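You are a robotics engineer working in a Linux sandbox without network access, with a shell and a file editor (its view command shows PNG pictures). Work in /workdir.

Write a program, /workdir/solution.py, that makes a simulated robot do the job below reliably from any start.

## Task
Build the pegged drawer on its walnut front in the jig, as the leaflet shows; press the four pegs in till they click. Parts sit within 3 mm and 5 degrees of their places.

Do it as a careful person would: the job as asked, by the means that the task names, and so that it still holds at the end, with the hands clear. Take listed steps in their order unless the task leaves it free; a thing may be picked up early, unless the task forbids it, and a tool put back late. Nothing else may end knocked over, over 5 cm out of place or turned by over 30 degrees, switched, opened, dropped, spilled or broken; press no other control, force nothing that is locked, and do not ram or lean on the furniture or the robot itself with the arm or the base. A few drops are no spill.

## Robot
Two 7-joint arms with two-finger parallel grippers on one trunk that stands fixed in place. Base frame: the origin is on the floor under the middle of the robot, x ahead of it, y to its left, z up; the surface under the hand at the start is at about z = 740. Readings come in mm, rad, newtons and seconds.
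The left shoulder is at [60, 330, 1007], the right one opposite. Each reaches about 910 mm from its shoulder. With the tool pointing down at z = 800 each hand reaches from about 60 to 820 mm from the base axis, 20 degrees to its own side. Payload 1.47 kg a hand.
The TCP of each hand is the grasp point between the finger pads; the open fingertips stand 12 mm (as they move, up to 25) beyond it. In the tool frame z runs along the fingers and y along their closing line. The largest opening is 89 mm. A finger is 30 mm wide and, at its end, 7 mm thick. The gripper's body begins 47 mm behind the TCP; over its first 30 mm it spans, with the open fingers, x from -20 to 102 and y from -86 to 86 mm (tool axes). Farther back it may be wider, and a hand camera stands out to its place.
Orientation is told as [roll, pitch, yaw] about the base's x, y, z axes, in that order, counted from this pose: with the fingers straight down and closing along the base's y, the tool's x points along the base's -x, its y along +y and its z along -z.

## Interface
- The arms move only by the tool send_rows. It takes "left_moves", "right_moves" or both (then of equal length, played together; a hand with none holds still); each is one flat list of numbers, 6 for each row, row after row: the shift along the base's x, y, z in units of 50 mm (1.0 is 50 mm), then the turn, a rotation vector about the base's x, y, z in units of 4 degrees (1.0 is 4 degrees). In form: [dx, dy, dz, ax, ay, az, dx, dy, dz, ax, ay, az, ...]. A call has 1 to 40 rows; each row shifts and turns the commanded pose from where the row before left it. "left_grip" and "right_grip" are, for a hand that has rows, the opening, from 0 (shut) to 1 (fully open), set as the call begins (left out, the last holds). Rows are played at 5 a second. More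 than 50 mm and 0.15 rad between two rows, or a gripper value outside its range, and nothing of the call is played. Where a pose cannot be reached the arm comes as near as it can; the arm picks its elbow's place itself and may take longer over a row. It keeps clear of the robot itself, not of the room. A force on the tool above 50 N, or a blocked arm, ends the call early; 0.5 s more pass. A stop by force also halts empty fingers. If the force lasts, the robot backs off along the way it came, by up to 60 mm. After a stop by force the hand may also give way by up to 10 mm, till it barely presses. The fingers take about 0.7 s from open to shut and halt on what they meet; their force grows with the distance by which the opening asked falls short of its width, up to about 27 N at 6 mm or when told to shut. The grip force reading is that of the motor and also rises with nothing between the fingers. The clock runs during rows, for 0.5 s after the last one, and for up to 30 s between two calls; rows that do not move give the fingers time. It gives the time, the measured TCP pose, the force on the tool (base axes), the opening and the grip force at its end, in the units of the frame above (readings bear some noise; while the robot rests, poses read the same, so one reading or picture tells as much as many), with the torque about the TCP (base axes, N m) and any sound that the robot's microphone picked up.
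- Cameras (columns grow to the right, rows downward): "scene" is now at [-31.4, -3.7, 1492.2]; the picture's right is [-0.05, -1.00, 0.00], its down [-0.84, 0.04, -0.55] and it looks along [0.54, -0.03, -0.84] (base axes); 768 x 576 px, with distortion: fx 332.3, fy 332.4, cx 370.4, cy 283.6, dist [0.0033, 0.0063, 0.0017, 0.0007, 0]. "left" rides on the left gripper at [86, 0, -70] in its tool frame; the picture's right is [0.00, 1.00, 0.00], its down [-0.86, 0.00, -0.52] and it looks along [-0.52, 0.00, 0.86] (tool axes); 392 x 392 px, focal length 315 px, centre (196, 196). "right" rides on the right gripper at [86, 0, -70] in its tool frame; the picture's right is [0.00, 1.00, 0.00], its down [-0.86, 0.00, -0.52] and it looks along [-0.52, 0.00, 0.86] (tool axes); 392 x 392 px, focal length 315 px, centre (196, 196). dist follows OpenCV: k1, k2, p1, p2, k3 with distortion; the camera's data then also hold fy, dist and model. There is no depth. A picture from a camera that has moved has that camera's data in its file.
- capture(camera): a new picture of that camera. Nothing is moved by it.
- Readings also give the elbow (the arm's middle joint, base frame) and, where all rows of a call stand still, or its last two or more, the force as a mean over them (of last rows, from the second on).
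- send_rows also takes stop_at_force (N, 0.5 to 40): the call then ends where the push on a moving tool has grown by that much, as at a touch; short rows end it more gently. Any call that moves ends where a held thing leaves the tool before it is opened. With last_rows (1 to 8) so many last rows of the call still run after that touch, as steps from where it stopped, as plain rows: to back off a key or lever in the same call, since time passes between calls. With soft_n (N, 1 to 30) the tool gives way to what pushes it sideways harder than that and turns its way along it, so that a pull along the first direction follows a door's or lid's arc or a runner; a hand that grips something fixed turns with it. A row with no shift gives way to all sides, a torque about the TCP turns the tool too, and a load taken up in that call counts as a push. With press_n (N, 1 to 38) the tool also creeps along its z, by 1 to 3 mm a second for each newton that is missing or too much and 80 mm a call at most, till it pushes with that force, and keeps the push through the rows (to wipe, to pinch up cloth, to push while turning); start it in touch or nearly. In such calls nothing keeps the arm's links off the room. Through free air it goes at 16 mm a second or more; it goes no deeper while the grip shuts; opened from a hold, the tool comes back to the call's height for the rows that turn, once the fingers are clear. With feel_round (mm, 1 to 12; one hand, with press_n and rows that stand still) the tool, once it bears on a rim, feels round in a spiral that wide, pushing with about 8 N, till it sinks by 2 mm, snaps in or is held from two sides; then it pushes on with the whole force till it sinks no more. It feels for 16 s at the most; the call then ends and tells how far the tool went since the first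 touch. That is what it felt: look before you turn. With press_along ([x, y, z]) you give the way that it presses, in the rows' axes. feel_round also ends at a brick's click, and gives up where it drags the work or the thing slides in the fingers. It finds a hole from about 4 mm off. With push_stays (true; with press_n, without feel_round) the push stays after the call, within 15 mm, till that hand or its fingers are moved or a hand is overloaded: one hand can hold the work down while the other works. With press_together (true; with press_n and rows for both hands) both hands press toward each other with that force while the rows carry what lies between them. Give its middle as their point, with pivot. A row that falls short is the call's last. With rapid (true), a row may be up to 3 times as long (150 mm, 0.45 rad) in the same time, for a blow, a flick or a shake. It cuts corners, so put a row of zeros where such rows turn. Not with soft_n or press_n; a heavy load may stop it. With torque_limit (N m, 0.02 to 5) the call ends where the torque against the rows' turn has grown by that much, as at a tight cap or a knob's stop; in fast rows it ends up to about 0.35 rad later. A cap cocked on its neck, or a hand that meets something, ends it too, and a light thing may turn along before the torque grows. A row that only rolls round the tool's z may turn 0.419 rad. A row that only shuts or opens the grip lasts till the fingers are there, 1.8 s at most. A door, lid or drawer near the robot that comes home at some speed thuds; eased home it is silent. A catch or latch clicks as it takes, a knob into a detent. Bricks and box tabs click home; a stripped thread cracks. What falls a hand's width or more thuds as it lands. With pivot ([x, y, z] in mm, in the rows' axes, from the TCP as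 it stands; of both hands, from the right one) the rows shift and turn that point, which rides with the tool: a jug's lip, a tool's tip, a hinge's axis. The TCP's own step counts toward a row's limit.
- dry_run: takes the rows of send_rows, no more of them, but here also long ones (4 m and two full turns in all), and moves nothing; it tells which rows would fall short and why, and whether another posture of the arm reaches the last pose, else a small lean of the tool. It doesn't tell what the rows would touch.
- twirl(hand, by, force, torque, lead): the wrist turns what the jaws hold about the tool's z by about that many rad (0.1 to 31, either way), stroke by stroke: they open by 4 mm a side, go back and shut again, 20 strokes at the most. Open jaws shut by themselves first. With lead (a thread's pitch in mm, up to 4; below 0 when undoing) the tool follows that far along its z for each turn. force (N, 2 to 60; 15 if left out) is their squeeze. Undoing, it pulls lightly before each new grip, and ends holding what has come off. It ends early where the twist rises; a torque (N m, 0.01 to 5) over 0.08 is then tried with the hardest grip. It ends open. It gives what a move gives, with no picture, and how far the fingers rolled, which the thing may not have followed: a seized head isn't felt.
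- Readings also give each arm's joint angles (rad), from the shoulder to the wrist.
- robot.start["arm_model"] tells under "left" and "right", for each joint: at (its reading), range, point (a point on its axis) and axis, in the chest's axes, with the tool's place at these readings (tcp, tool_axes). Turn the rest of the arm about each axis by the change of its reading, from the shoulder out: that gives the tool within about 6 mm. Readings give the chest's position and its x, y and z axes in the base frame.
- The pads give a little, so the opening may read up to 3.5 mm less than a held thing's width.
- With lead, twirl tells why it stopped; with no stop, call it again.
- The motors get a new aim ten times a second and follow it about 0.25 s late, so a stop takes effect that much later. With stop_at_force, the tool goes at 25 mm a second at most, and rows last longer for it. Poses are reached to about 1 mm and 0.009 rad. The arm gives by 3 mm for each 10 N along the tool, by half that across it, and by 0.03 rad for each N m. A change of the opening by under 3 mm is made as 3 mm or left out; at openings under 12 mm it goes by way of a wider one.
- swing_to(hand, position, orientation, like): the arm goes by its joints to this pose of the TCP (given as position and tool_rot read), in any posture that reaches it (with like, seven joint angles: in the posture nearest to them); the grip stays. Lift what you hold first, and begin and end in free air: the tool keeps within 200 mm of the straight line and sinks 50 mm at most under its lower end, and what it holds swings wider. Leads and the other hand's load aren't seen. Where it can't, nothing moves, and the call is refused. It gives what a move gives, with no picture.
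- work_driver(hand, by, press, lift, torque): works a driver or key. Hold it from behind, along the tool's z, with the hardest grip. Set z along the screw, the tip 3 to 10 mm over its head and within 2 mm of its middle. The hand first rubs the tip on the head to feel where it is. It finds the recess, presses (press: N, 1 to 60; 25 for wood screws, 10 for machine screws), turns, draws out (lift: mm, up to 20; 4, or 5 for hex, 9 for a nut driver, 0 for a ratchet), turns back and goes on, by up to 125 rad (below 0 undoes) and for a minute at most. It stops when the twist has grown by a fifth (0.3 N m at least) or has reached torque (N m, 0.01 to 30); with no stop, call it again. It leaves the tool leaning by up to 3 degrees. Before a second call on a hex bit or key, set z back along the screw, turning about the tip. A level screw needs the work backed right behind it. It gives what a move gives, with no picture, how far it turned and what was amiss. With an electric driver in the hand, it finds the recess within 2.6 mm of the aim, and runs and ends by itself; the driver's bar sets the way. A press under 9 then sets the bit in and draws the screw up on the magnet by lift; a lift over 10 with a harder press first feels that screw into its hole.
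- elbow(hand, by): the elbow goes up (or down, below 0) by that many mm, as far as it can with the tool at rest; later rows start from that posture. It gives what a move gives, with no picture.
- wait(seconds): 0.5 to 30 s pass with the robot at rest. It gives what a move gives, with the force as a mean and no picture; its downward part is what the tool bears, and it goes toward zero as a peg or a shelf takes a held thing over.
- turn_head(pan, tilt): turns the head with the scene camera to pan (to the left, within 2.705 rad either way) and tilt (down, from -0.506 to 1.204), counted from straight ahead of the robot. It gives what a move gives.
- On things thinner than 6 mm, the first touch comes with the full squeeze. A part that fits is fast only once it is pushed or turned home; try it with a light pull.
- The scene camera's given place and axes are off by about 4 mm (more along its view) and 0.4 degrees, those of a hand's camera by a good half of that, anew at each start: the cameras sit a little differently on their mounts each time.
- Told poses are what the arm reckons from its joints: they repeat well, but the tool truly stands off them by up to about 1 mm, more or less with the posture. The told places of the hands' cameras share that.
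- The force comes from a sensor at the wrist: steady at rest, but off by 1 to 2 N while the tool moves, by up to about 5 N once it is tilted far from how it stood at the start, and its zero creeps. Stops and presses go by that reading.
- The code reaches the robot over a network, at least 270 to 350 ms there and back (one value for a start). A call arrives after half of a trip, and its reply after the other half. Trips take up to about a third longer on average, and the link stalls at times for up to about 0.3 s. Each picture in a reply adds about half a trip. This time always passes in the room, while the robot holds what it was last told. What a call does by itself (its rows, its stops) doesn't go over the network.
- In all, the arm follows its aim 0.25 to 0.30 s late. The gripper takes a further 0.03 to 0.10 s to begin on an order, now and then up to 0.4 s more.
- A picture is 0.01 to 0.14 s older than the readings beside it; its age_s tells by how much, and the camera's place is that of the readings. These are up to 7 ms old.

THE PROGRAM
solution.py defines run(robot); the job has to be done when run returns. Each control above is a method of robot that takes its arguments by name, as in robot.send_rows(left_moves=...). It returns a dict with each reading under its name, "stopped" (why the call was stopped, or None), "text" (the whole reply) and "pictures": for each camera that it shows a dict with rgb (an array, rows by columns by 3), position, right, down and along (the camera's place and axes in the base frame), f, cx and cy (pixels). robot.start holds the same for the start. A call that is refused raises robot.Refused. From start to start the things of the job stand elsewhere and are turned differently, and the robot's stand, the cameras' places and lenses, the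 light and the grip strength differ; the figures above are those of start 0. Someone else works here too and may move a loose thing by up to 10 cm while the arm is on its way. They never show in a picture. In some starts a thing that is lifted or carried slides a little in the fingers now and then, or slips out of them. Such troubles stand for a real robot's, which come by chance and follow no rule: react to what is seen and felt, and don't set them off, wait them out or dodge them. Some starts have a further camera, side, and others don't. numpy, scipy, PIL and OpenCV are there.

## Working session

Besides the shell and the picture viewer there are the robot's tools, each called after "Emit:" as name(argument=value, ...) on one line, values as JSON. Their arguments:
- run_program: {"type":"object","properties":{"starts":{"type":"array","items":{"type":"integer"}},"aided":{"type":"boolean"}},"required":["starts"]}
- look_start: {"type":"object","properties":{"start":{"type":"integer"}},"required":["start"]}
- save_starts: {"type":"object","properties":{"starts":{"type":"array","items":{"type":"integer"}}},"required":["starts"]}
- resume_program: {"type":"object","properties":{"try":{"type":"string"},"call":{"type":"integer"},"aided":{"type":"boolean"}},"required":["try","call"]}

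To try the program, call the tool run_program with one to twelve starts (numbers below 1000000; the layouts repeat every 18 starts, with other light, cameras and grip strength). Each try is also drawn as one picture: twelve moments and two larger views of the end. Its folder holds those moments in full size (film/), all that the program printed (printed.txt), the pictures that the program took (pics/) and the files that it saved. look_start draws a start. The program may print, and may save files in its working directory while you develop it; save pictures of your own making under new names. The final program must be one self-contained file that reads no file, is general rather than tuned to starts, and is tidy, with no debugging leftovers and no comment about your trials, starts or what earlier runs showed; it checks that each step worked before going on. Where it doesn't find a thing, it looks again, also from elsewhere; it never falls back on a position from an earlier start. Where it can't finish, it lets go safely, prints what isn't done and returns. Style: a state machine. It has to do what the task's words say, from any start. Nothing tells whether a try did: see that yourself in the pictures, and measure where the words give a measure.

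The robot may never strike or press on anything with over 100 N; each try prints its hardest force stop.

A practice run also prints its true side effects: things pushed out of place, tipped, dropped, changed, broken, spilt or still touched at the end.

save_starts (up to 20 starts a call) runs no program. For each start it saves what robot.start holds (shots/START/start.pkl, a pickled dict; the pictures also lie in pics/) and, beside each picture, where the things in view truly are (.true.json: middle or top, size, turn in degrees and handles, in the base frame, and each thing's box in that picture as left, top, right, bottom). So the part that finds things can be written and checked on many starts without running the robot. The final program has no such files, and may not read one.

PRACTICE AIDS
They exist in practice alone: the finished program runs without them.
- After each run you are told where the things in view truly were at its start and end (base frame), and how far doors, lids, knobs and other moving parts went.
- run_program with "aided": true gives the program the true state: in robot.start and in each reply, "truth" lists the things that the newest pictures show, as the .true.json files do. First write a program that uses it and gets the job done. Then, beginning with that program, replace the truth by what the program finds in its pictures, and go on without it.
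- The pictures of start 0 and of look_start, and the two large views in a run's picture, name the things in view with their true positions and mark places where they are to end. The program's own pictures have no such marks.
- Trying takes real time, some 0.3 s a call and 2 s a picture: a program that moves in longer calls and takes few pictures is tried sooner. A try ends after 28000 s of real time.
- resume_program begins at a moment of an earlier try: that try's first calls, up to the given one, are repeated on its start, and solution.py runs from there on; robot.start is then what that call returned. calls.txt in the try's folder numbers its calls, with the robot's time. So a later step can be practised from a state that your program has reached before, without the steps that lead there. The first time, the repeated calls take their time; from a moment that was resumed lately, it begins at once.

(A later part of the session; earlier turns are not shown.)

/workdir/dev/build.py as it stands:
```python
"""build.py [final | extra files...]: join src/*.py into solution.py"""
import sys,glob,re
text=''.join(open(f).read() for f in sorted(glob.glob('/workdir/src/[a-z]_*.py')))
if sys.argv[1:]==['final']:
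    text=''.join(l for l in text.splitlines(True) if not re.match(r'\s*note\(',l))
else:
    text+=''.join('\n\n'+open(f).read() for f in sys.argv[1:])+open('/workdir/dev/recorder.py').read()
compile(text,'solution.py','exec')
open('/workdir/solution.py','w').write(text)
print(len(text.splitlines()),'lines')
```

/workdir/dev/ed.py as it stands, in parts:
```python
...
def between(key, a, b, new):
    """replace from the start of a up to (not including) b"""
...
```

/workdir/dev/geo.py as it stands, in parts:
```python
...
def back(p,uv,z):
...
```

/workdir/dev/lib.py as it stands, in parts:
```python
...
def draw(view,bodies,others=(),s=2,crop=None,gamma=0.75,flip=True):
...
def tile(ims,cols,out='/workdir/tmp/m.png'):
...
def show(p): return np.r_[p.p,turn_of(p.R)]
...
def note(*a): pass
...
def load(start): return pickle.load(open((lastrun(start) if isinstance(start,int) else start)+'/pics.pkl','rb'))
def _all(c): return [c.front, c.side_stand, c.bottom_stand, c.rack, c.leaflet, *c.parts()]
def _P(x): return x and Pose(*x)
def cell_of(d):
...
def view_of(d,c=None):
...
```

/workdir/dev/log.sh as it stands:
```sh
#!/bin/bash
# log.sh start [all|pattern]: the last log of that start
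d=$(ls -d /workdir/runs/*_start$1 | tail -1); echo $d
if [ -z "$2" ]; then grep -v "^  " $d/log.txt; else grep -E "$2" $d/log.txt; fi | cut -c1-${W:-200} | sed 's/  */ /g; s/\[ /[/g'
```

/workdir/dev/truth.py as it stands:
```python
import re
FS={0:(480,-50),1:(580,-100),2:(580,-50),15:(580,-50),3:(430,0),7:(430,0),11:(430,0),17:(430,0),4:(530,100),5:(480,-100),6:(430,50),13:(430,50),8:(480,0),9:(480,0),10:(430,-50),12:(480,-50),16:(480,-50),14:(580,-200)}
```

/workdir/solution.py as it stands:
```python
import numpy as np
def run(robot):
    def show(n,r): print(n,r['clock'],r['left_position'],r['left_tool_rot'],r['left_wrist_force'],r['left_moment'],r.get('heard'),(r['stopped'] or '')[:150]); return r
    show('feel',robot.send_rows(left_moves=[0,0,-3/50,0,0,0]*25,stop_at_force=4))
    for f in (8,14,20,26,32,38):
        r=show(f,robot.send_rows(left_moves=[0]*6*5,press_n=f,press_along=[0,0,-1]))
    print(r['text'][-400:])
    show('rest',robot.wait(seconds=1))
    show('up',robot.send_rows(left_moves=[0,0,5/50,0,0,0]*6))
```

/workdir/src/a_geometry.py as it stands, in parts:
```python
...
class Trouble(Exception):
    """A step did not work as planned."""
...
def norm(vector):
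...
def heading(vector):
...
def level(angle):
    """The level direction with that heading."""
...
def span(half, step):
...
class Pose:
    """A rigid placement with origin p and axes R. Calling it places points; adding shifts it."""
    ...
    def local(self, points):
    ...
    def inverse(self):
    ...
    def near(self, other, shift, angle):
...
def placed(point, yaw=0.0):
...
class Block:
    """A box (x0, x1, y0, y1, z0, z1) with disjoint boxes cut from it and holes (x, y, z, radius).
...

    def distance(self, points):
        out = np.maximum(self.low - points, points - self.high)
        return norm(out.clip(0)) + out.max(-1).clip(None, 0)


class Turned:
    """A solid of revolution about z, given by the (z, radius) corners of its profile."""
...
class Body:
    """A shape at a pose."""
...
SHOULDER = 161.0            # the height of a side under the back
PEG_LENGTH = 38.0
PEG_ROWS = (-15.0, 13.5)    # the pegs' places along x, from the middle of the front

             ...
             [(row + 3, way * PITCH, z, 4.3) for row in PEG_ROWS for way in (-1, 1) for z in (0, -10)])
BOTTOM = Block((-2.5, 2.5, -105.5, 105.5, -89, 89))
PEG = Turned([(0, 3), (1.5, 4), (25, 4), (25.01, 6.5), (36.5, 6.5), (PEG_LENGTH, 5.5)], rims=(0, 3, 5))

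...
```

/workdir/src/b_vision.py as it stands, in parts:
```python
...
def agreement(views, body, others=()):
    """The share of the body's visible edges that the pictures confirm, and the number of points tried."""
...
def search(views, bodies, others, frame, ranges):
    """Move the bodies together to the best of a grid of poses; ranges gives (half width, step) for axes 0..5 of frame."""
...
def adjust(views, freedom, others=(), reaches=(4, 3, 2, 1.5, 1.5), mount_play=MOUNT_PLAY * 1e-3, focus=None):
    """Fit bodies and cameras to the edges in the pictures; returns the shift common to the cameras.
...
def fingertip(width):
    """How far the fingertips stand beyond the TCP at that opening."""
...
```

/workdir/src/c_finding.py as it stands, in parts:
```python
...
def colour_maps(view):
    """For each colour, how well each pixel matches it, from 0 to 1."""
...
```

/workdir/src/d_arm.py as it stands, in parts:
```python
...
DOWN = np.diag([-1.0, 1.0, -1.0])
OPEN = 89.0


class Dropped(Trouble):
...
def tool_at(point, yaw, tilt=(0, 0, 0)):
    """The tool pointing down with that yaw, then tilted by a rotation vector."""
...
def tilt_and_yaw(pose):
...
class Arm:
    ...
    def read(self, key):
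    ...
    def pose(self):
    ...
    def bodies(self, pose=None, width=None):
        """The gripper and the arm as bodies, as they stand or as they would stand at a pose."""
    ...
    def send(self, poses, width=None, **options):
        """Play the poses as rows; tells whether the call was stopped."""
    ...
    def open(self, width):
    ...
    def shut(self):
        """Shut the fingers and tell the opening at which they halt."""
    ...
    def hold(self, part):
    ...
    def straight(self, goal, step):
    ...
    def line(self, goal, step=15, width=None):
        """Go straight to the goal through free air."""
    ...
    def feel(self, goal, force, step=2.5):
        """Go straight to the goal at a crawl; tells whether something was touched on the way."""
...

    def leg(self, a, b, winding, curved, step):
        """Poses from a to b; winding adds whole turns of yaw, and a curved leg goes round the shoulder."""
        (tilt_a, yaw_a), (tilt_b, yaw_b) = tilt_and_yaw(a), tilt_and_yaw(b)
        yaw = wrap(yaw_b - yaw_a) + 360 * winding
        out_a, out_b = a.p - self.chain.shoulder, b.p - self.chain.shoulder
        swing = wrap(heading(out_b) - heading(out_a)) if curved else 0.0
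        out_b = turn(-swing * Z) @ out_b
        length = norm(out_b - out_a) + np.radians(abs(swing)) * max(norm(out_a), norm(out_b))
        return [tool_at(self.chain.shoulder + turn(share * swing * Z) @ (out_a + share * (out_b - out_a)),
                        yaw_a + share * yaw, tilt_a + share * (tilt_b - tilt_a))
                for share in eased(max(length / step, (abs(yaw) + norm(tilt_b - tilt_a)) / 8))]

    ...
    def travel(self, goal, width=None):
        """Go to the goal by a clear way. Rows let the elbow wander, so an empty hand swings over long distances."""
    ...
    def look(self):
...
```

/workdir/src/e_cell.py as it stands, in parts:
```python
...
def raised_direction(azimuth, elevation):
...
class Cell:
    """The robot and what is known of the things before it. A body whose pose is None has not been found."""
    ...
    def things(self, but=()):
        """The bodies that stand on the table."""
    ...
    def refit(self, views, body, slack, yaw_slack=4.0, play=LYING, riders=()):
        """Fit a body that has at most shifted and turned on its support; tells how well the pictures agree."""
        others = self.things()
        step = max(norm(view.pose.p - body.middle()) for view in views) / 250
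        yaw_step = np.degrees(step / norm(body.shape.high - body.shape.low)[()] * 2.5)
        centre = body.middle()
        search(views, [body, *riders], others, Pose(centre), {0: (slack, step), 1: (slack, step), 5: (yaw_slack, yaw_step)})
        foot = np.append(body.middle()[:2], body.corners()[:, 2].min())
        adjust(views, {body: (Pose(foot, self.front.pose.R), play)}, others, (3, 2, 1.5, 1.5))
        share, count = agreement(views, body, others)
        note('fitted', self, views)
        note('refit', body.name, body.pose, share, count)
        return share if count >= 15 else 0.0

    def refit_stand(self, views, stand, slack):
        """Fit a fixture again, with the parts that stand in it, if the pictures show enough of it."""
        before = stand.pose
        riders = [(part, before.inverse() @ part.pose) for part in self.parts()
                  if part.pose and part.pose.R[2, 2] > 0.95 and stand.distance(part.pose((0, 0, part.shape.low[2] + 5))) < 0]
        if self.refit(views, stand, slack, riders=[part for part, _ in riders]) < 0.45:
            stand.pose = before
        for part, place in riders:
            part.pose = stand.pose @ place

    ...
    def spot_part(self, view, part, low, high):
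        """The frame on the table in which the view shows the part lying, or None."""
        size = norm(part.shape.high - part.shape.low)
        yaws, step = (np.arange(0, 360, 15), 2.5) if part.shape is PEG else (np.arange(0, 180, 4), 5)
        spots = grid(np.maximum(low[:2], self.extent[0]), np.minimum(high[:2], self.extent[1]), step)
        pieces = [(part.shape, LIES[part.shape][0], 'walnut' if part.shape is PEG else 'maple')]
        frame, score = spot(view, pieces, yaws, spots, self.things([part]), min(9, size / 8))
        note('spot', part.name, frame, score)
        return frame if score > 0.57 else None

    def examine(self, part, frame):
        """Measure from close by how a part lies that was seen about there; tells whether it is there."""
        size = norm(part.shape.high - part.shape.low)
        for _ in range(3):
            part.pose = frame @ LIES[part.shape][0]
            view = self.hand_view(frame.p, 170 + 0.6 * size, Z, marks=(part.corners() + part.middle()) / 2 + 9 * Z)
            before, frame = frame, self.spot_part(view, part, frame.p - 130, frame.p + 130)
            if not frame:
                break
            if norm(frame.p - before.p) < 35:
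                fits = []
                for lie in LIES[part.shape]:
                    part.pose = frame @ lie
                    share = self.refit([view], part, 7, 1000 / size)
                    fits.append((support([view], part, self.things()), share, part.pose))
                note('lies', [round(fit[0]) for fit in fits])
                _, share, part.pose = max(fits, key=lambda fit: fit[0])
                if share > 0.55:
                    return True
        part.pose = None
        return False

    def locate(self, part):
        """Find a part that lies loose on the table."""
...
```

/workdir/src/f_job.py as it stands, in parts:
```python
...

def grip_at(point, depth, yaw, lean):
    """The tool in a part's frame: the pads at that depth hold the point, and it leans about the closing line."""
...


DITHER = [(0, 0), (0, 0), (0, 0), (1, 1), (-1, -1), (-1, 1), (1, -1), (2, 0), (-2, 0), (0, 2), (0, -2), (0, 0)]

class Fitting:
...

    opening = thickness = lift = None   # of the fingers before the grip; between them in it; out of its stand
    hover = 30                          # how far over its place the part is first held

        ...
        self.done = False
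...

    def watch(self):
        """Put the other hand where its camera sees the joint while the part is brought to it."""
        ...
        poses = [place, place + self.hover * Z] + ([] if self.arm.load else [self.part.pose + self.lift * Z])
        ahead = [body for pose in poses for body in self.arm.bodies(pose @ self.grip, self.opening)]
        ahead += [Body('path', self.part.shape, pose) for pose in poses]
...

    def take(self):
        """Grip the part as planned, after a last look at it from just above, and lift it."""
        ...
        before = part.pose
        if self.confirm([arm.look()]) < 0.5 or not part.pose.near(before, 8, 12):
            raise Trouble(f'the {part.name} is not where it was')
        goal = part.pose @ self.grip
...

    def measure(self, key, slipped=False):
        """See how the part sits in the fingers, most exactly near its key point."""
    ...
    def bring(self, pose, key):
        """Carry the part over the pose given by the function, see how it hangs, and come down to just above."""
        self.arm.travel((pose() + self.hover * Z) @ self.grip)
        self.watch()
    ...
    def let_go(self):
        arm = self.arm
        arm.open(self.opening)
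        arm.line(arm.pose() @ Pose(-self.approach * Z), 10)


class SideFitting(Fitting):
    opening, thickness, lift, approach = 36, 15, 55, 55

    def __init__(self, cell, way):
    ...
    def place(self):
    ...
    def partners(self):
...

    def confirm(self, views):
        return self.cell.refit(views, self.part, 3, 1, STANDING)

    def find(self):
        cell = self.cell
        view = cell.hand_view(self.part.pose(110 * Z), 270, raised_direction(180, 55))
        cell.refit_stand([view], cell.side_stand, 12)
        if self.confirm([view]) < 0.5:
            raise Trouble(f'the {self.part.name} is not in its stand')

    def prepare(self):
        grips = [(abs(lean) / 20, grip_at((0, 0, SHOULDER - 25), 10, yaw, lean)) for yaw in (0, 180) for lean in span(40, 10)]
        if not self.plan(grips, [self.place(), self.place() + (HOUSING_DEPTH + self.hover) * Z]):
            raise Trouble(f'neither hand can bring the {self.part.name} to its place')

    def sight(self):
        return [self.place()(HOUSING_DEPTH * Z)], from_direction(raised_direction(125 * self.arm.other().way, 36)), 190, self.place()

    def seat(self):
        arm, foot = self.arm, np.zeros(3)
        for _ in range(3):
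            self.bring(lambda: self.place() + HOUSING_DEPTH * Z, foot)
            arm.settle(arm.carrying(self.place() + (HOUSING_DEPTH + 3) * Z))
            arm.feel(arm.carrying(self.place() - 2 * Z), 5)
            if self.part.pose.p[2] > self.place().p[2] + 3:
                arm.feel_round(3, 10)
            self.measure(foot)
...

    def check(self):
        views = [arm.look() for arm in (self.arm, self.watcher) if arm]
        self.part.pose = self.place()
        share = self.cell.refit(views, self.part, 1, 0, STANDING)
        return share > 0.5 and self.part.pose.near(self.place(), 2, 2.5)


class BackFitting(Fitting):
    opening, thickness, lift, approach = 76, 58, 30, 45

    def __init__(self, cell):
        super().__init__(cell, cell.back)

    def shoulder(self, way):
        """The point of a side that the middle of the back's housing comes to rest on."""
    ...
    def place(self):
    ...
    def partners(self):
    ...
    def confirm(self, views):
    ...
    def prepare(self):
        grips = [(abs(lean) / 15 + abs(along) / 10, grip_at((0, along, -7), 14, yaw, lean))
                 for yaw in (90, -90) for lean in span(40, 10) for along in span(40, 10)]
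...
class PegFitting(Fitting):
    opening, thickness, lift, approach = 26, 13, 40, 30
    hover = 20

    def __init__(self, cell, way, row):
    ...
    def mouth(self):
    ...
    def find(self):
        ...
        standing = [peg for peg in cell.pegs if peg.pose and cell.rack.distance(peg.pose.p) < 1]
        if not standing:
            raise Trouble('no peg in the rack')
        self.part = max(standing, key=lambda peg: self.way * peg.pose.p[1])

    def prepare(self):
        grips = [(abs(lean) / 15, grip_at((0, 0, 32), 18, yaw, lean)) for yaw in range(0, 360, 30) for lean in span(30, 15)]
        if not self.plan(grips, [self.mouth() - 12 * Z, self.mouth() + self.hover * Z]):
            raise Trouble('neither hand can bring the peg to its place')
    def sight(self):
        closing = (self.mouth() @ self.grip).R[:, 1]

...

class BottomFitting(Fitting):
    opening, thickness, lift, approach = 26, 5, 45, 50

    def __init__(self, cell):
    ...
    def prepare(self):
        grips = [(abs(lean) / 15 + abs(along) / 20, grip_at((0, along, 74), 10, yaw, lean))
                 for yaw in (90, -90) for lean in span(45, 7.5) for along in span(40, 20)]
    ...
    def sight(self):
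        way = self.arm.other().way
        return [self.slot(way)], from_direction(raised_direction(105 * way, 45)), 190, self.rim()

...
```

```bash
cd /workdir; grep -l -i "slipped\|left the tool" runs/*/printed.txt runs/*/log.txt runs/*/calls.txt 2>/dev/null; for r in runs/0{14,15,16,17,18,19,20,21,22,23,24,25}_start10; do echo $r $(grep -c . $r/log.txt) $(grep -h "TROUBLE" $r/log.txt | tr '\n' ';'); done; tail -5 runs/026_start10/calls.txt | cut -c1-250
```

```text
runs/005_start3/printed.txt
runs/011_start4/printed.txt
runs/023_start10/printed.txt
runs/024_start10/printed.txt
runs/023_start10/log.txt
runs/024_start10/log.txt
runs/014_start10 11
runs/015_start10 40
runs/016_start10 161
runs/017_start10
runs/018_start10 57
runs/019_start10 58
runs/020_start10 119
runs/021_start10 134
runs/022_start10 132
runs/023_start10 142
runs/024_start10 247 TROUBLE the back slipped out of the fingers;TROUBLE the back does not go onto the second side;
runs/025_start10 183 TROUBLE the right hand has no clear way;
441 778.5 s send_rows
442 781.6 s swing_to
443 782.0 s dry_run
444 783.2 s send_rows
445 786.6 s swing_togrep: runs/017_start10/log.txt: No such file or directory
grep: runs/017_start10/log.txt: No such file or directory
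```

```bash
cd /workdir; cat > tmp/a.py <<'E'
exec(open('/workdir/dev/lib.py').read())
P=load('/workdir/runs/026_start10'); ims=[]
for i in (100,102,104):
    d=P[i]; c=cell_of(d); v=view_of(d,c)
    k=c.bottom.pose((0,105.5,-89))
    ims.append(draw(v,[],s=8,crop=(k,240)))
for i in (108,109,110):
    d=P[i]; c=cell_of(d); v=view_of(d,c)
    ims.append(draw(v,[c.bottom],c.things(),s=1.22))
tile(ims,3)
E
python3 tmp/a.py
```

```text
(no output)
```

View /workdir/tmp/m.png

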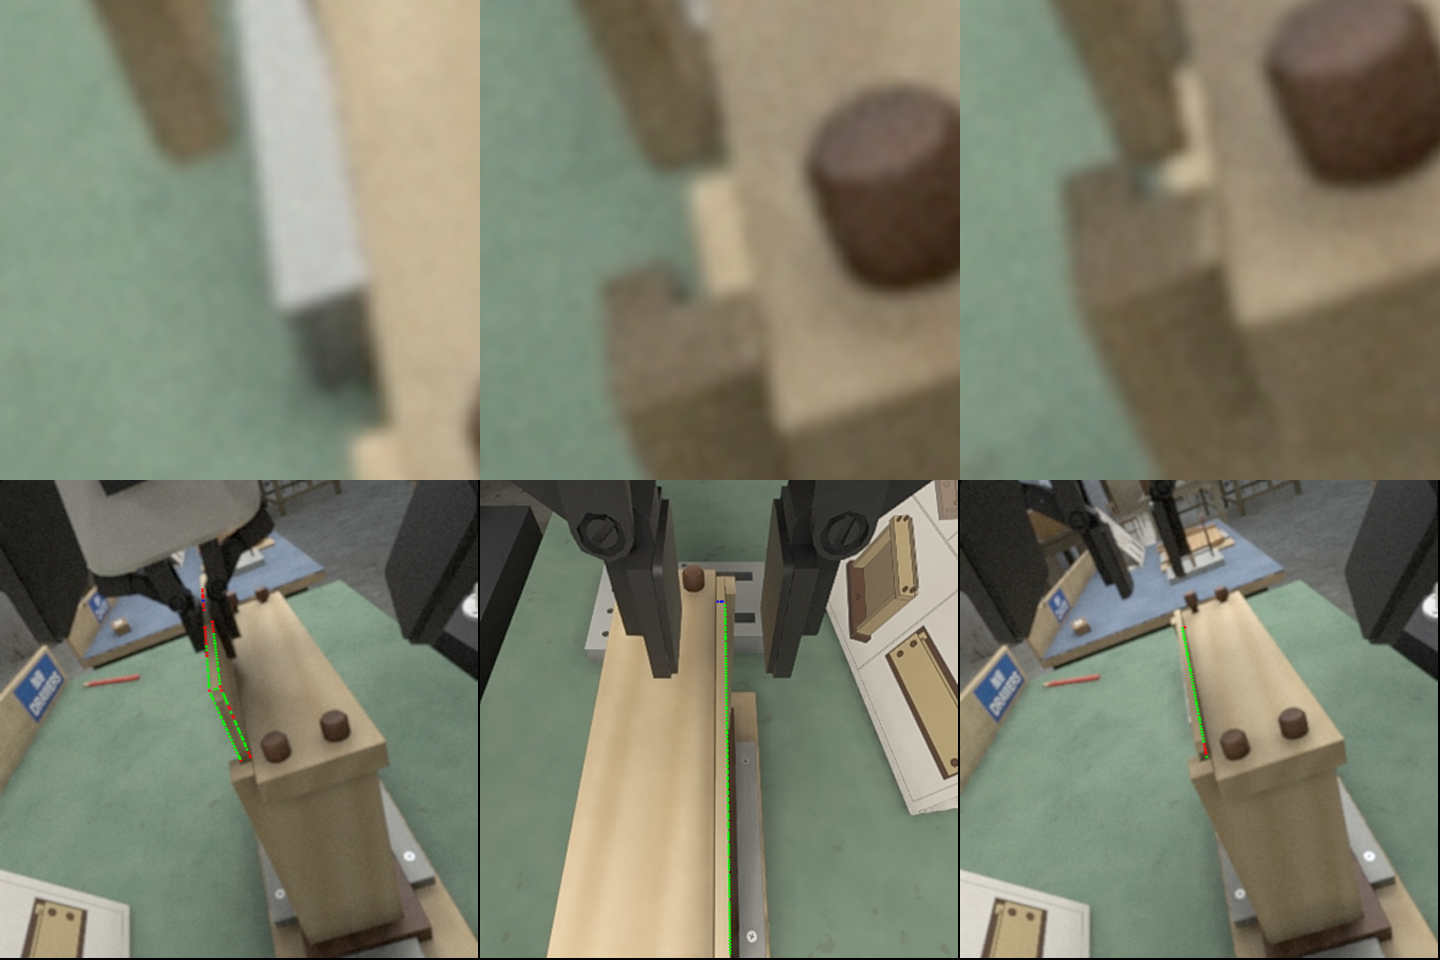

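```bash
cd /workdir; cat > tmp/e.py <<'E'
import sys; sys.path.insert(0,'/workdir/dev'); from ed import *
rep('a',"PEG = Turned([(0, 3), (1.5, 4), (25, 4), (25.01, 6.5), (36.5, 6.5), (PEG_LENGTH, 5.5)], rims=(0, 3, 5))",
"PEG = Turned([(0, 3), (1.5, 4), (PEG_SHANK, 4), (PEG_SHANK + 0.01, 6.5), (37, 6.5), (PEG_LENGTH, 5.5)], rims=(0, 3, 5))")
rep('a',"PEG_LENGTH = 38.0\n","PEG_LENGTH, PEG_SHANK = 38.0, 28.0\n")
rep('a',"BOTTOM = Block((-2.5, 2.5, -105.5, 105.5, -89, 89))","BOTTOM = Block((-2.5, 2.5, -105.5, 105.5, -89, 89), vague=lambda x, y, z: (abs(y) > 100) & (z < -83))")
rep('a','''    def distance(self, points):
        return self.shape.distance(self.pose.local(points))
''','''    def size(self):
        return norm(self.shape.high - self.shape.low)

    def upright(self):
        return self.pose.R[2, 2] > 0.95

    def distance(self, points):
        return self.shape.distance(self.pose.local(points))
''')
rep('d','''    def leg(self, a, b, winding, curved, step):''','''    def tip(self):
        return self.pose()(fingertip(self.read('width')) * Z)

    def press(self, forces, floor):
        """Press down with each force in turn, till a snap is heard or the fingertips are below floor; tells if it snapped.

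        The arm bends outward under the load. Each stage steers against that, so as not to drag the work along.
        """
        start, unloaded = self.tip(), np.array(self.read('wrist_force'))
        guess = BEND * level(heading(start - self.chain.shoulder))
        bend, steered = guess, np.zeros(3)

        def stage(force):
            nonlocal bend, steered
            self.send([self.aim + share * (-bend * force - steered) for share in (0.3, 0.6, 0.85, 1, 1)],
                      press_n=float(force), press_along=[0, 0, -1])
            steered, load = -bend * force, self.read('wrist_force') - unloaded
            drift = (self.tip() - start - steered - SIDEWAYS_GIVE * load) * (1, 1, 0)
            bend = (drift * load[2] + guess * 25) / (load[2] ** 2 + 25)
            note('press', force, self.tip() - start, load, bend, self.tip()[2] - floor, self.cell.reading.get('heard'))
            return self.cell.reading.get('heard') is not None

        for force in forces:
            snapped = stage(force)
            if snapped or self.tip()[2] < floor:
                break
        for force in np.arange(force - 8, 2, -8):
            stage(force)
        stage(2)
        return snapped

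    def leg(self, a, b, winding, curved, step):''')
rep('d','''OPEN = 89.0
''','''OPEN = 89.0
BEND, SIDEWAYS_GIVE = 0.18, 0.6     # about how far the fingertips go sideways for each newton along and across the tool
''')
rep('e',"if self.refit(views, stand, slack, riders=[part for part, _ in riders]) < 0.45:","if self.refit(views, stand, slack, play=LYING * (1, 1, 0.1, 0.1, 0.1, 1), riders=[part for part, _ in riders]) < 0.45:")
rep('e',"part.pose.R[2, 2] > 0.95 and","part.upright() and")
rep('e',"norm(body.shape.high - body.shape.low)[()]","body.size()")
rep('e',"        size = norm(part.shape.high - part.shape.low)\n        yaws, step","        yaws, step")
rep('e',"min(9, size / 8))","min(9, part.size() / 8))")
rep('e',"        size = norm(part.shape.high - part.shape.low)\n        for _ in range(3):","        for _ in range(3):")
rep('e',"170 + 0.6 * size","170 + 0.6 * part.size()")
rep('e',"share = self.refit([view], part, 7, 1000 / size)","share = self.refit_lying([view], part, 7)")
rep('e','''    def refit_stand(self''','''    def refit_lying(self, views, part, slack):
        return self.refit(views, part, slack, 140 * slack / part.size(), LYING * (1, 1, 1, 1, 1, 250 / part.size()))

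    def refit_stand(self''')
rep('e',"            size = norm(part.shape.high - part.shape.low)\n            search","            size = part.size()\n            search")

between('f','def grip_at(','DITHER =','''class Grip:
    """A hold on a part: the pads, that deep along the fingers, hold a point, and the tool leans about the closing line."""

    def __init__(self, cost, point, depth, yaw, lean, thickness):
        pose = tool_at((0, 0, 0), yaw, lean * level(yaw + 90))
        self.pose = pose + (point - pose(depth * Z))
        self.cost, self.thickness = cost, thickness
        self.opening = min(thickness + (13 if thickness == 13 else 20), OPEN)


''')
between('f','''    opening = thickness = lift = None''','''    def watch(self):''','''    lift = approach = None      # how far the part is lifted; from how far the fingers come
    hover = 30                  # how far over its place the part is first held
    spins = (0,)                # the turns about z that leave the part as it is

    def __init__(self, cell, part):
        self.cell, self.part = cell, part
        self.arm = self.grip = self.watcher = self.post = None
        self.done = False

    def burden(self, arm, poses, opening, limit):
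        """A cost for holding the tool at the poses, or infinity if it is impossible or above the limit."""
        if min(map(arm.chain.spare, poses)) < 12:
            return np.inf
        strain = max(map(arm.chain.strain, poses))
        if strain >= limit:
            return np.inf
        obstacles = self.cell.things([self.part]) + [Body('table', self.cell.table.shape, Pose(Z))]
        room = min(arm.room(pose, opening, obstacles) for pose in poses)
        return strain + 2 / (room + 1) if room > -0.5 else np.inf

    def plan(self, grips, places):
        """Choose the hand and the grip that can take the part and bring it to the places; tells whether there is one."""
        best, least = None, np.inf
        options = [(grip.cost + norm(self.part.pose.p - arm.chain.shoulder) / 150, arm, grip) for grip in grips for arm in self.cell.arms]
        for cost, arm, grip in sorted(options, key=lambda option: option[0]):
            if cost >= least:
                break
            cost += self.burden(arm, [place @ grip.pose for place in places], grip.opening, least - cost)
            for spin in self.spins if cost < least else ():
                pose = self.part.pose @ placed(0 * Z, spin)
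                tool = pose @ grip.pose
                if self.part.upright() or abs(tool.R[2, 1]) < 0.2:
                    total = cost + self.burden(arm, [tool, tool @ Pose(-25 * Z), tool + self.lift * Z], grip.opening, least - cost)
                    if total < least:
                        best, least = (arm, grip, pose), total
        if best:
            self.arm, self.grip, self.part.pose = best
            note('plan', self.part.name, self.arm.name, least, self.grip.pose)
        return bool(best)

''')
rep('f',"self.arm.bodies(pose @ self.grip, self.opening)","self.arm.bodies(pose @ self.grip.pose, self.grip.opening)")
between('f','''    def take(self):''','''    def measure(self, key''','''    def confirm(self, views):
        """Fit the part again where it waits to be taken; tells how well the pictures agree."""
        if self.part.upright() and self.part.shape is not BACK:
            return self.cell.refit(views, self.part, 3, 1, STANDING * self.wobble)
        return self.cell.refit_lying(views, self.part, 4)

    def take(self):
        """Grip the part as planned, after a last look at it from just above, and lift it."""
        arm, part, grip = self.arm, self.part, self.grip
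        approach = grip.pose @ Pose(-self.approach * Z)
        arm.travel(part.pose @ approach, grip.opening)
        before = part.pose
        if self.confirm([arm.look()]) < 0.5 or not part.pose.near(before, 8, 12):
            raise Trouble(f'the {part.name} is not where it was')
        goal = part.pose @ grip.pose
        arm.line(part.pose @ approach)
        if arm.feel(goal, 6, 4) and not arm.pose().near(goal, 2.5, 2):
            raise Trouble(f'the fingers met something above the {part.name}')
        if abs(arm.shut() - grip.thickness + 0.3) > 2:
            raise Trouble(f'the fingers missed the {part.name}')
        tool = arm.pose()
        part.pose = tool @ Pose((goal.local(tool.p) * (-1, 0, -1))) @ grip.pose.inverse()
        arm.hold(part)
        arm.line(tool + self.lift * Z, 8)

''')
rep('f',"self.arm.travel((pose() + self.hover * Z) @ self.grip)","self.arm.travel((pose() + self.hover * Z) @ self.grip.pose)")
rep('f','''        arm.open(self.opening)
        arm.line(arm.pose() @ Pose(-self.approach * Z), 10)
''','''        arm.open(self.grip.opening)
        arm.line(arm.pose() @ Pose(-self.approach * Z), 10)

    def push(self, top, sunk, forces):
        """Press the part's top point down with shut fingers, to the height sunk; tells how far above that it stays."""
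        arm, least = self.arm, np.inf
        now = tilt_and_yaw(arm.pose())[1]
        for yaw, lean in sorted(itertools.product(now + span(180, 30), span(20, 10)), key=lambda pair: abs(pair[1])):
            tool = Grip(0, top, fingertip(0), yaw, lean, 0).pose
            cost = abs(lean) / 5 + abs(yaw - now) / 90
            cost += self.burden(arm, [tool + 15 * Z, tool + (sunk - top[2]) * Z], 0, least - cost)
            if cost < least:
                pose, least = tool, cost
        if least == np.inf:
            raise Trouble(f'the {arm.name} hand cannot get at the {self.part.name} to press it')
        arm.travel(pose + 15 * Z, 0)
        arm.feel(pose + (sunk - top[2] - 8) * Z, 4, 3)
        snapped = arm.press(forces, sunk - 3)
        left = arm.tip()[2] - sunk
        arm.send(arm.straight(arm.aim + 30 * Z, 10))
        arm.aim = arm.pose()
        note('pushed', self.part.name, snapped, left)
        return snapped, left
''')
rep('f',"    opening, thickness, lift, approach = 36, 15, 55, 55\n","    lift, approach, wobble = 55, 55, 1\n")
rep('f','''    def confirm(self, views):
        return self.cell.refit(views, self.part, 3, 1, STANDING)

''','')
rep('f',"        grips = [(abs(lean) / 20, grip_at((0, 0, SHOULDER - 25), 10, yaw, lean)) for yaw in (0, 180) for lean in span(40, 10)]\n",
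"""        if self.part.upright():
            grips = [Grip(abs(lean) / 20, (0, 0, SHOULDER - 25), 10, yaw, lean, 15) for yaw in (0, 180) for lean in span(40, 10)]
        else:
            grips = [Grip(abs(abs(lean) - 45) / 20, (0, 0, SHOULDER - 30), 18, yaw, lean, 66)
                     for yaw in (90, -90) for lean in span(60, 7.5) if abs(lean) > 25]
""")
rep('f',"    opening, thickness, lift, approach = 76, 58, 30, 45\n","    lift, approach = 30, 45\n")
rep('f','''    def confirm(self, views):
        return self.cell.refit(views, self.part, 4, 2)

''','')
rep('f',"[(abs(lean) / 15 + abs(along) / 10, grip_at((0, along, -7), 14, yaw, lean))","[Grip(abs(lean) / 15 + abs(along) / 10, (0, along, -7), 14, yaw, lean, 58)")
rep('f',"""    opening, thickness, lift, approach = 26, 13, 40, 30
    hover = 20
""","""    lift, approach, hover, wobble = 40, 30, 20, (1, 1, 0.8, 1, 1.6, 0.01)
    spins = range(0, 360, 30)
""")
rep('f','''    def confirm(self, views):
        return self.cell.refit(views, self.part, 2, 0, np.array([1, 1, 0.4, 1, 1, 0.01]))

''','')
rep('f',"""        if not standing:
            raise Trouble('no peg in the rack')
        self.part = max(standing, key=lambda peg: self.way * peg.pose.p[1])
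""","""        if standing:
            self.part = max(standing, key=lambda peg: self.way * peg.pose.p[1])
        else:
            self.part = loose[0]
            cell.locate(self.part)
""")
rep('f',"""        grips = [(abs(lean) / 15, grip_at((0, 0, 32), 18, yaw, lean)) for yaw in range(0, 360, 30) for lean in span(30, 15)]
""","""        if self.part.upright():
            grips = [Grip(abs(lean) / 15, (0, 0, 33), 18, yaw, lean, 13) for yaw in self.spins for lean in span(30, 15)]
        else:
            grips = [Grip(abs(abs(lean) - 40) / 15, (0, 0, 33), 21, yaw, lean, 13)
                     for yaw in self.spins for lean in (-55, -45, -35, -25, 25, 35, 45, 55)]
""")
rep('f',"(self.mouth() @ self.grip).R[:, 1]","(self.mouth() @ self.grip.pose).R[:, 1]")
between('f','''        arm.look()
        arm.send([arm.aim] * 3, 0)''','''class BottomFitting''','''
    def check(self):
        home = self.mouth() - PEG_SHANK * Z
        snapped, left = self.push(self.mouth().p + (self.part.pose(PEG_LENGTH * Z)[2] - self.mouth().p[2]) * Z, home(PEG_LENGTH * Z)[2], range(8, 39, 5))
        self.part.pose = home
        views = [arm.look() for arm in (self.arm, self.watcher) if arm]
        cell = self.cell
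        adjust(views, {body: (body.pose, FIXED if body is cell.front else STANDING) for body in [self.part, *self.partners()]}, cell.things())
        note('fitted', cell, views)
        note('peg off by', self.mouth().local(self.part.pose.p), agreement(views, self.part, cell.things()), [str(show(b.rest.inverse() @ b.pose)) for b in self.partners()[1:]])
        return snapped or -3 < left < 0.5


''')
rep('f',"    opening, thickness, lift, approach = 26, 5, 45, 50\n","    lift, approach, wobble = 45, 50, (1, 1, 1, 0.3, 3, 1)\n    spins = (0, 180)\n")
rep('f','''    def confirm(self, views):
        return self.cell.refit(views, self.part, 3, 1, STANDING * (1, 1, 1, 0.3, 3, 1))

''','')
rep('f',"[(abs(lean) / 15 + abs(along) / 20, grip_at((0, along, 74), 10, yaw, lean))","[Grip(abs(lean) / 15 + abs(along) / 20, (0, along, 74), 10, yaw, lean, 5)")
rep('f',"raised_direction(105 * way, 45)), 190","raised_direction(135 * way, 40)), 200")
between('f','''        views = [arm.look() for arm in (self.arm, self.watcher) if arm]
        self.part.pose = self.place()
        search(''',None,'''        self.part.pose = self.place()
        top = self.place()(89 * Z)
        _, left = self.push(top + 10 * Z, top[2], (6, 11))
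        return abs(left) < 3
''')
E
python3 tmp/e.py && sed -i 's/^def _all(c)/def show(p): return np.r_[p.p, turn_of(p.R)]\ndef _all(c)/' dev/recorder.py && python3 dev/build.py
cat > dev/layout.py <<'E'
exec(open('/workdir/dev/truth.py').read())
def true_cell(s):
    """a cell with the true poses of start s (arms parked)"""
    class Rb: start=pickle.load(open(f'/workdir/shots/{s}/start.pkl','rb'))
    c=Cell(Rb()); F=np.array([*FS[s%18],740.])
    T=[t for f in glob.glob(f'/workdir/shots/{s}/pics/*.true.json') for t in json.load(open(f))['things']]
    g=lambda n:[t for t in T if n in t['name']]
    c.front.pose=Pose(F+30*Z); c.side_stand.pose=Pose(F+(35,280,0)); c.rack.pose=Pose(F+(-100,280,0)); c.bottom_stand.pose=Pose(F+(48,-310,0))
    c.bottom.pose=c.bottom_stand.pose@BOTTOM_SLOT
    for w in (1,-1): c.sides[w].pose=c.side_stand.pose@SIDE_SLOTS[w]
    c.extent=np.array([[F[0]-230,-600],[900,600.]])
    if g('leaf'): l=g('leaf')[0]; c.leaflet.pose=placed(placed(l['centre'],l['yaw']+90)((-96,0,0))*(1,1,0)+740*Z,l['yaw']+90)@LEAFLET_LEAN
    if g('back'): b=g('back')[0]; c.back.pose=placed([*b['centre'][:2],755],b['yaw']+90)
    return c,[t for t in g('peg') if t['tilt']>20][:1]
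E
cat > tmp/a.py <<'E'
exec(open('/workdir/dev/lib.py').read()); exec(open('/workdir/dev/layout.py').read())
for s in range(18):
    c,p=true_cell(s); print(s,FS[s],c.back.pose and show(c.back.pose),[(np.array(t['centre'][:2])-c.rack.pose.p[:2],t['yaw']) for t in p], c.leaflet.pose and c.leaflet.pose.p)
E
python3 tmp/a.py
```

```text
1908 lines
0 (480, -50) [ 328. -257.  755.    0.    0.   25.] [(array([  1., 141.]), 164.0)] None
1 (580, -100) [ 559. -501.  755.    0.    0.   -4.] [] [704.46 162.33 740.  ]
2 (580, -50) [ 508. -489.  755.    0.    0.  -24.] [(array([ 52., 117.]), 59.0)] [702.37 219.37 740.  ]
3 (430, 0) [ 330. -425.  755.    0.    0.   85.] [] [616.13 183.98 740.  ]
4 (530, 100) [729. -96. 755.   0.   0. 151.] [(array([-58., -81.]), 134.0)] None
5 (480, -100) [ 439. -514.  755.    0.    0.  171.] [] [701.93 -37.64 740.  ]
6 (430, 50) [ 299.  -75.  755.   -0.   -0. -167.] [(array([13., 95.]), -139.0)] [526.06 152.65 740.  ]
7 (430, 0) [ 356. -374.  755.   -0.   -0. -173.] [(array([ -72., -159.]), -55.0)] [611.06  83.35 740.  ]
8 (480, 0) [317. -81. 755.   0.   0.  14.] [(array([ 71., -84.]), 77.0)] [623.27  96.85 740.  ]
9 (480, 0) [ 410. -435.  755.    0.    0.  146.] [(array([ -14., -225.]), 124.0)] [590.01 118.32 740.  ]
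10 (430, -50) [ 349. -430.  755.    0.    0.  -37.] [] [599.18 183.98 740.  ]
11 (430, 0) [ 335. -284.  755.    0.    0.  117.] [(array([ -4., -85.]), 92.0)] [595.46  60.67 740.  ]
12 (480, -50) [ 647. -109.  755.    0.    0.  -15.] [] [736.  28. 740.]
13 (430, 50) [293. -71. 755.   0.   0.  20.] [(array([  0., -90.]), 72.0)] [629.01 167.32 740.  ]
14 (580, -200) [ 484. -586.  755.    0.    0.   63.] [(array([-10.,  92.]), 90.0)] None
15 (580, -50) [ 510. -407.  755.    0.    0.  166.] [(array([-61.,  41.]), -45.0)] [728.46 255.67 740.  ]
16 (480, -50) [ 612. -164.  755.    0.    0.    3.] [] None
17 (430, 0) [ 342. -348.  755.    0.    0.  -26.] [(array([-73.,  60.]), -29.0)] [550.53 251.97 740.  ]
```

Emit:
run_program(starts=[9])

```text
start 9: the program ran to its end; ended at 361 s after 163 calls; force stops 0; side effects: none; picture: runs/028_start9/film.png
truly, at the start (base frame, mm): left maple side middle [515.0, 315.0, 832.0], turned -90.0 degrees; right maple side middle [515.0, 245.0, 831.0], turned -90.0 degrees; housed maple back middle [410.0, -435.0, 748.0], turned 56.0 degrees; sliding plywood bottom middle [528.0, -310.0, 835.0], turned -90.0 degrees; button peg middle [380.0, 334.0, 763.0], turned -90.0 degrees; button peg middle [380.0, 298.0, 763.0], turned -90.0 degrees; button peg middle [380.0, 262.0, 763.0], turned -90.0 degrees; button peg middle [366.0, 55.0, 745.0], turned 124.0 degrees; grooved drawer front middle [480.0, 0.0, 761.0], turned -90.0 degrees; leaflet middle [686.0, 120.0, 873.0], turned -89.0 degrees
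truly, at the end (base frame, mm): left maple side middle [485.0, 108.0, 847.0], turned -90.0 degrees; right maple side middle [484.0, -107.0, 846.0], turned -91.0 degrees; housed maple back middle [476.0, 0.0, 925.0], turned -91.0 degrees; sliding plywood bottom middle [528.0, -310.0, 835.0], turned -90.0 degrees; button peg middle [380.0, 334.0, 763.0], turned -90.0 degrees; button peg middle [380.0, 298.0, 763.0], turned -90.0 degrees; button peg middle [380.0, 262.0, 763.0], turned -90.0 degrees; button peg middle [366.0, 55.0, 745.0], turned 124.0 degrees
find: neither hand can get a view
cpu 66 s, 45 pictures, 84 moves
```

```bash
cd /workdir; W=170 dev/log.sh 9 | tail -32; tail -4 runs/028_start9/log.txt | cut -c1-200
```

```text
measure right side [485.38 -106.81 774.11 0.28 -0.13 -0.11] 0.86 580 in hand moved [-0.48 -0.05 -1. 0.03 -0.02 0.13]
measure right side [485.72 -106.61 761.7 0.25 -0.16 -0.2 ] 0.94 555 in hand moved [0.25 0.49 0.69 0.2 -0.04 -0.15]
side [0.5 0.76 0.17 0.25 -0.16 -0.21]
refit right side [485.8 -106.39 761.28 0.05 -0.34 -0.03] 0.92 557
refit side stand [514.68 280.22 740. 0. -0. -0.03] 0.69 239
refit left side [513.9 315.48 746.12 0.14 0.01 -0.35] 0.88 195
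plan left side left 3.77 [0. 0. 146. 180. -0. 0.]
refit left side [514.56 315.95 745.79 0.05 -0.19 0.1 ] 0.91 242
measure left side [486.02 106.49 801.51 -0.37 0.03 0.24] 0.84 646 in hand moved [0.02 -0.21 1.91 -0.37 0.32 0.26]
measure left side [485.74 107.35 773.56 0.15 0.1 0.3 ] 0.84 734 in hand moved [-0.07 -0.33 -0.05 -0. 0.07 -0.06]
felt None
measure left side [485.45 107.55 762.21 0. 0.14 -0.17] 0.84 690 in hand moved [-2.01 0.18 -0.04 0.09 0.84 0. ]
side [0.24 -0.09 0.67 0. 0.14 -0.17]
refit left side [486.81 107.92 761.36 0.08 -0.25 -0.17] 0.92 665
spot back [414.54 -432.42 740. 0. 0. 144. ] 0.68
spot back [409.54 -432.42 740. 0. 0. 144. ] 0.90
refit back [410.97 -435.34 755.12 -0.01 -0.02 145.64] 1.00 311
refit back [410.96 -435.35 755.07 0.02 -0.01 -34.36] 0.86 310
refit back [410.89 -435.53 740.14 53.17 171.96 0.04] 0.68 410
refit back [410.84 -435.52 740.11 -171.95 53.17 -0.02] 0.67 406
lies [183, 141, 116, 110]
plan back right 4.22 [0. 0. 7. 127.28 127.28 0. ]
refit back [411.8 -433.82 754.77 -0.12 -0.22 145.63] 1.00 347
measure back [475.79 4.78 971.78 -1.75 -0.39 -0.58] 0.61 564 in hand moved [0.04 2.67 0.72 0.14 -0.29 0.11]
measure back [475.23 1.72 944.96 -1.92 -0.5 -0.66] 0.69 567 in hand moved [0.34 0.13 0.69 -0.05 -0.1 -0.08]
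measure back [476. 1.17 936.26 -1.96 -0.06 -0.15] 0.84 571 in hand moved [0.55 0.49 -1.29 -0.04 -0.07 0. ]
enter back [-0.27 -0.11 -4.73] [0.4, 0.3, -1.2]
measure back [476.12 0.03 933.8 -0.26 -0.02 -0.59] 0.78 568 in hand moved [0.31 -0.94 0.32 -0.08 -0.07 -0.03]
second end [-1.66 -0.74 -2.99] [-0.78 -0.75 -4.01] [0.4, 0.2, -1.3]
measure back [477.28 1.4 932.34 -0.2 -0.3 -0.58] 0.81 574 in hand moved [0.03 0.27 -0.17 0.01 -0.05 0. ]
back off by [-0.54 0.1 -0.37 -0.27 -0.39 -0.33] (np.float64(0.8902439024390244), 738)
TROUBLE neither hand can get a view
  swing r t=352.4 p=[ 149.  -709.9 1107.4] tilt=[-0.1 -0. ] yaw=100.1 F=[0.5, -0.1, -0.2] w=78.1 q=[-1.3 -0.3 -0.   1.9 -0.   1.5  0.1]  
  send l t=356.9 p=[ 306.9    0.2 1070.2] tilt=[  0.2 -30.2] yaw=0.1 F=[-0.4, -0.4, -0.3] w=88.7 q=[ 1.1 -0.4  0.   2.3 -0.5  1.1 -1.8]  
  swing l t=360.7 p=[ 149.9  710.  1106.4] tilt=[-0.  -0.2] yaw=-100.1 F=[0.0, -0.5, -0.1] w=88.7 q=[-1.3 -0.3 -0.   1.9 -0.   1.5  0.1]  
TROUBLE neither hand can get a view
```

```bash
cd /workdir; cat > tmp/a.py <<'E'
exec(open('/workdir/dev/lib.py').read())
P=load(9); c=cell_of(P[-1]); 
for b in c.things(): print(b.name,show(b.pose))
E
python3 tmp/a.py; W=170 dev/log.sh 9 | head -22
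```

```text
arm base [  59.97  329.99 1006.9     0.      0.      0.  ]
arm base [  59.83 -330.01 1006.9     0.      0.      0.  ]
front [480.22   0.14 770.53   0.    -0.     0.  ]
side stand [514.68 280.22 740.     0.    -0.    -0.03]
bottom stand [ 528.21 -308.21  740.     -0.     -0.     -0.29]
rack [611.08 141.9  740.     0.     0.   -10.  ]
leaflet [589.67 118.95 739.97  -0.11  29.96   0.68]
left side [486.73 108.12 761.35  -0.21  -0.29  -0.24]
right side [ 485.72 -106.66  761.3    -0.04   -0.31    0.04]
back [477.28   1.4  932.34  -0.2   -0.3   -0.58]
bottom [ 528.21 -308.21  835.     -0.     -0.     -0.29]
jig [480.22   0.14 740.53   0.    -0.     0.  ]
jig [480.22   0.14 740.53   0.    -0.     0.  ]
jig [480.22   0.14 740.53   0.    -0.     0.  ]
rail [951.93   0.05 740.     0.     0.     0.  ]
prop [589.67 118.95 739.97   0.07  -0.04   0.68]
/workdir/runs/028_start9
spot jig [481.08 1.9 740. 0. 0. 0. ] 0.76
spot bottom stand [526.08 -308.1 740. 0. 0. 0. ] 0.86
spot side stand [521.08 281.9 740. 0. 0. 5. ] 0.93
spot rack [611.08 141.9 740. 0. 0. -10. ] 0.63
spot leaflet [582.08 90.9 740. 0. 0. 6. ] 0.81
refit leaflet [587.53 120.72 739.97 -0.03 29.96 0.4 ] 0.82 184
calibrated left [479.67 0.49 770. 0.01 -0.01 -0. ] [-1.06 1.84 3.42 -0.03 0.07 0.11] 0.88
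calibrated right [480.76 -0.22 771.07 -0.01 -0.02 0.01] [-0.23 0.7 4.45 -0.25 0.11 0.25] 0.93
head [2.61 -2.41 0.28 -0.01 0. -0.21]
refit side stand [517.24 280.28 740. 0. -0. 0.47] 0.82 77
refit bottom stand [528.21 -308.21 740. -0. -0. -0.29] 0.65 84
refit rack [635.07 161.65 740. -0. 0. -13.47] 0.50 4
refit leaflet [589.67 118.95 739.97 -0.11 29.96 0.68] 0.82 181
refit side stand [514.54 281.24 740. 0. -0. 0.03] 0.84 177
refit right side [513.72 245.29 746.13 0.01 -0.16 -0.02] 0.86 254
plan right side left 4.13 [0. 0. 146. 180. -0. 0.]
refit right side [515.24 245.43 745.95 -0.02 -0.29 0.2 ] 0.90 238
measure right side [485.76 -106.88 800.91 -0.15 0.01 0.28] 0.92 544 in hand moved [0.02 0.22 0.86 -0.15 0.3 0.08]
measure right side [485.38 -106.81 774.11 0.28 -0.13 -0.11] 0.86 580 in hand moved [-0.48 -0.05 -1. 0.03 -0.02 0.13]
measure right side [485.72 -106.61 761.7 0.25 -0.16 -0.2 ] 0.94 555 in hand moved [0.25 0.49 0.69 0.2 -0.04 -0.15]
side [0.5 0.76 0.17 0.25 -0.16 -0.21]
```

```bash
cd /workdir; cat > tmp/a.py <<'E'
exec(open('/workdir/dev/lib.py').read())
P=load(9); d=P[0]; v=view_of(d)
m=colour_maps(v); im=np.zeros(v.image.shape)
for k,c in dict(mat=(0,90,0),grey=(200,200,200),maple=(0,220,255),walnut=(0,0,255),red=(255,0,255)).items(): im+=m[k][...,None]*c
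f=lambda a: cv2.resize(a[90:380,100:500],None,fx=2,fy=2,interpolation=cv2.INTER_CUBIC)
tile([f(v.image[:,:,::-1].astype(np.uint8)),f(im.astype(np.uint8))],2)
E
python3 tmp/a.py
```

```text
(no output)
```

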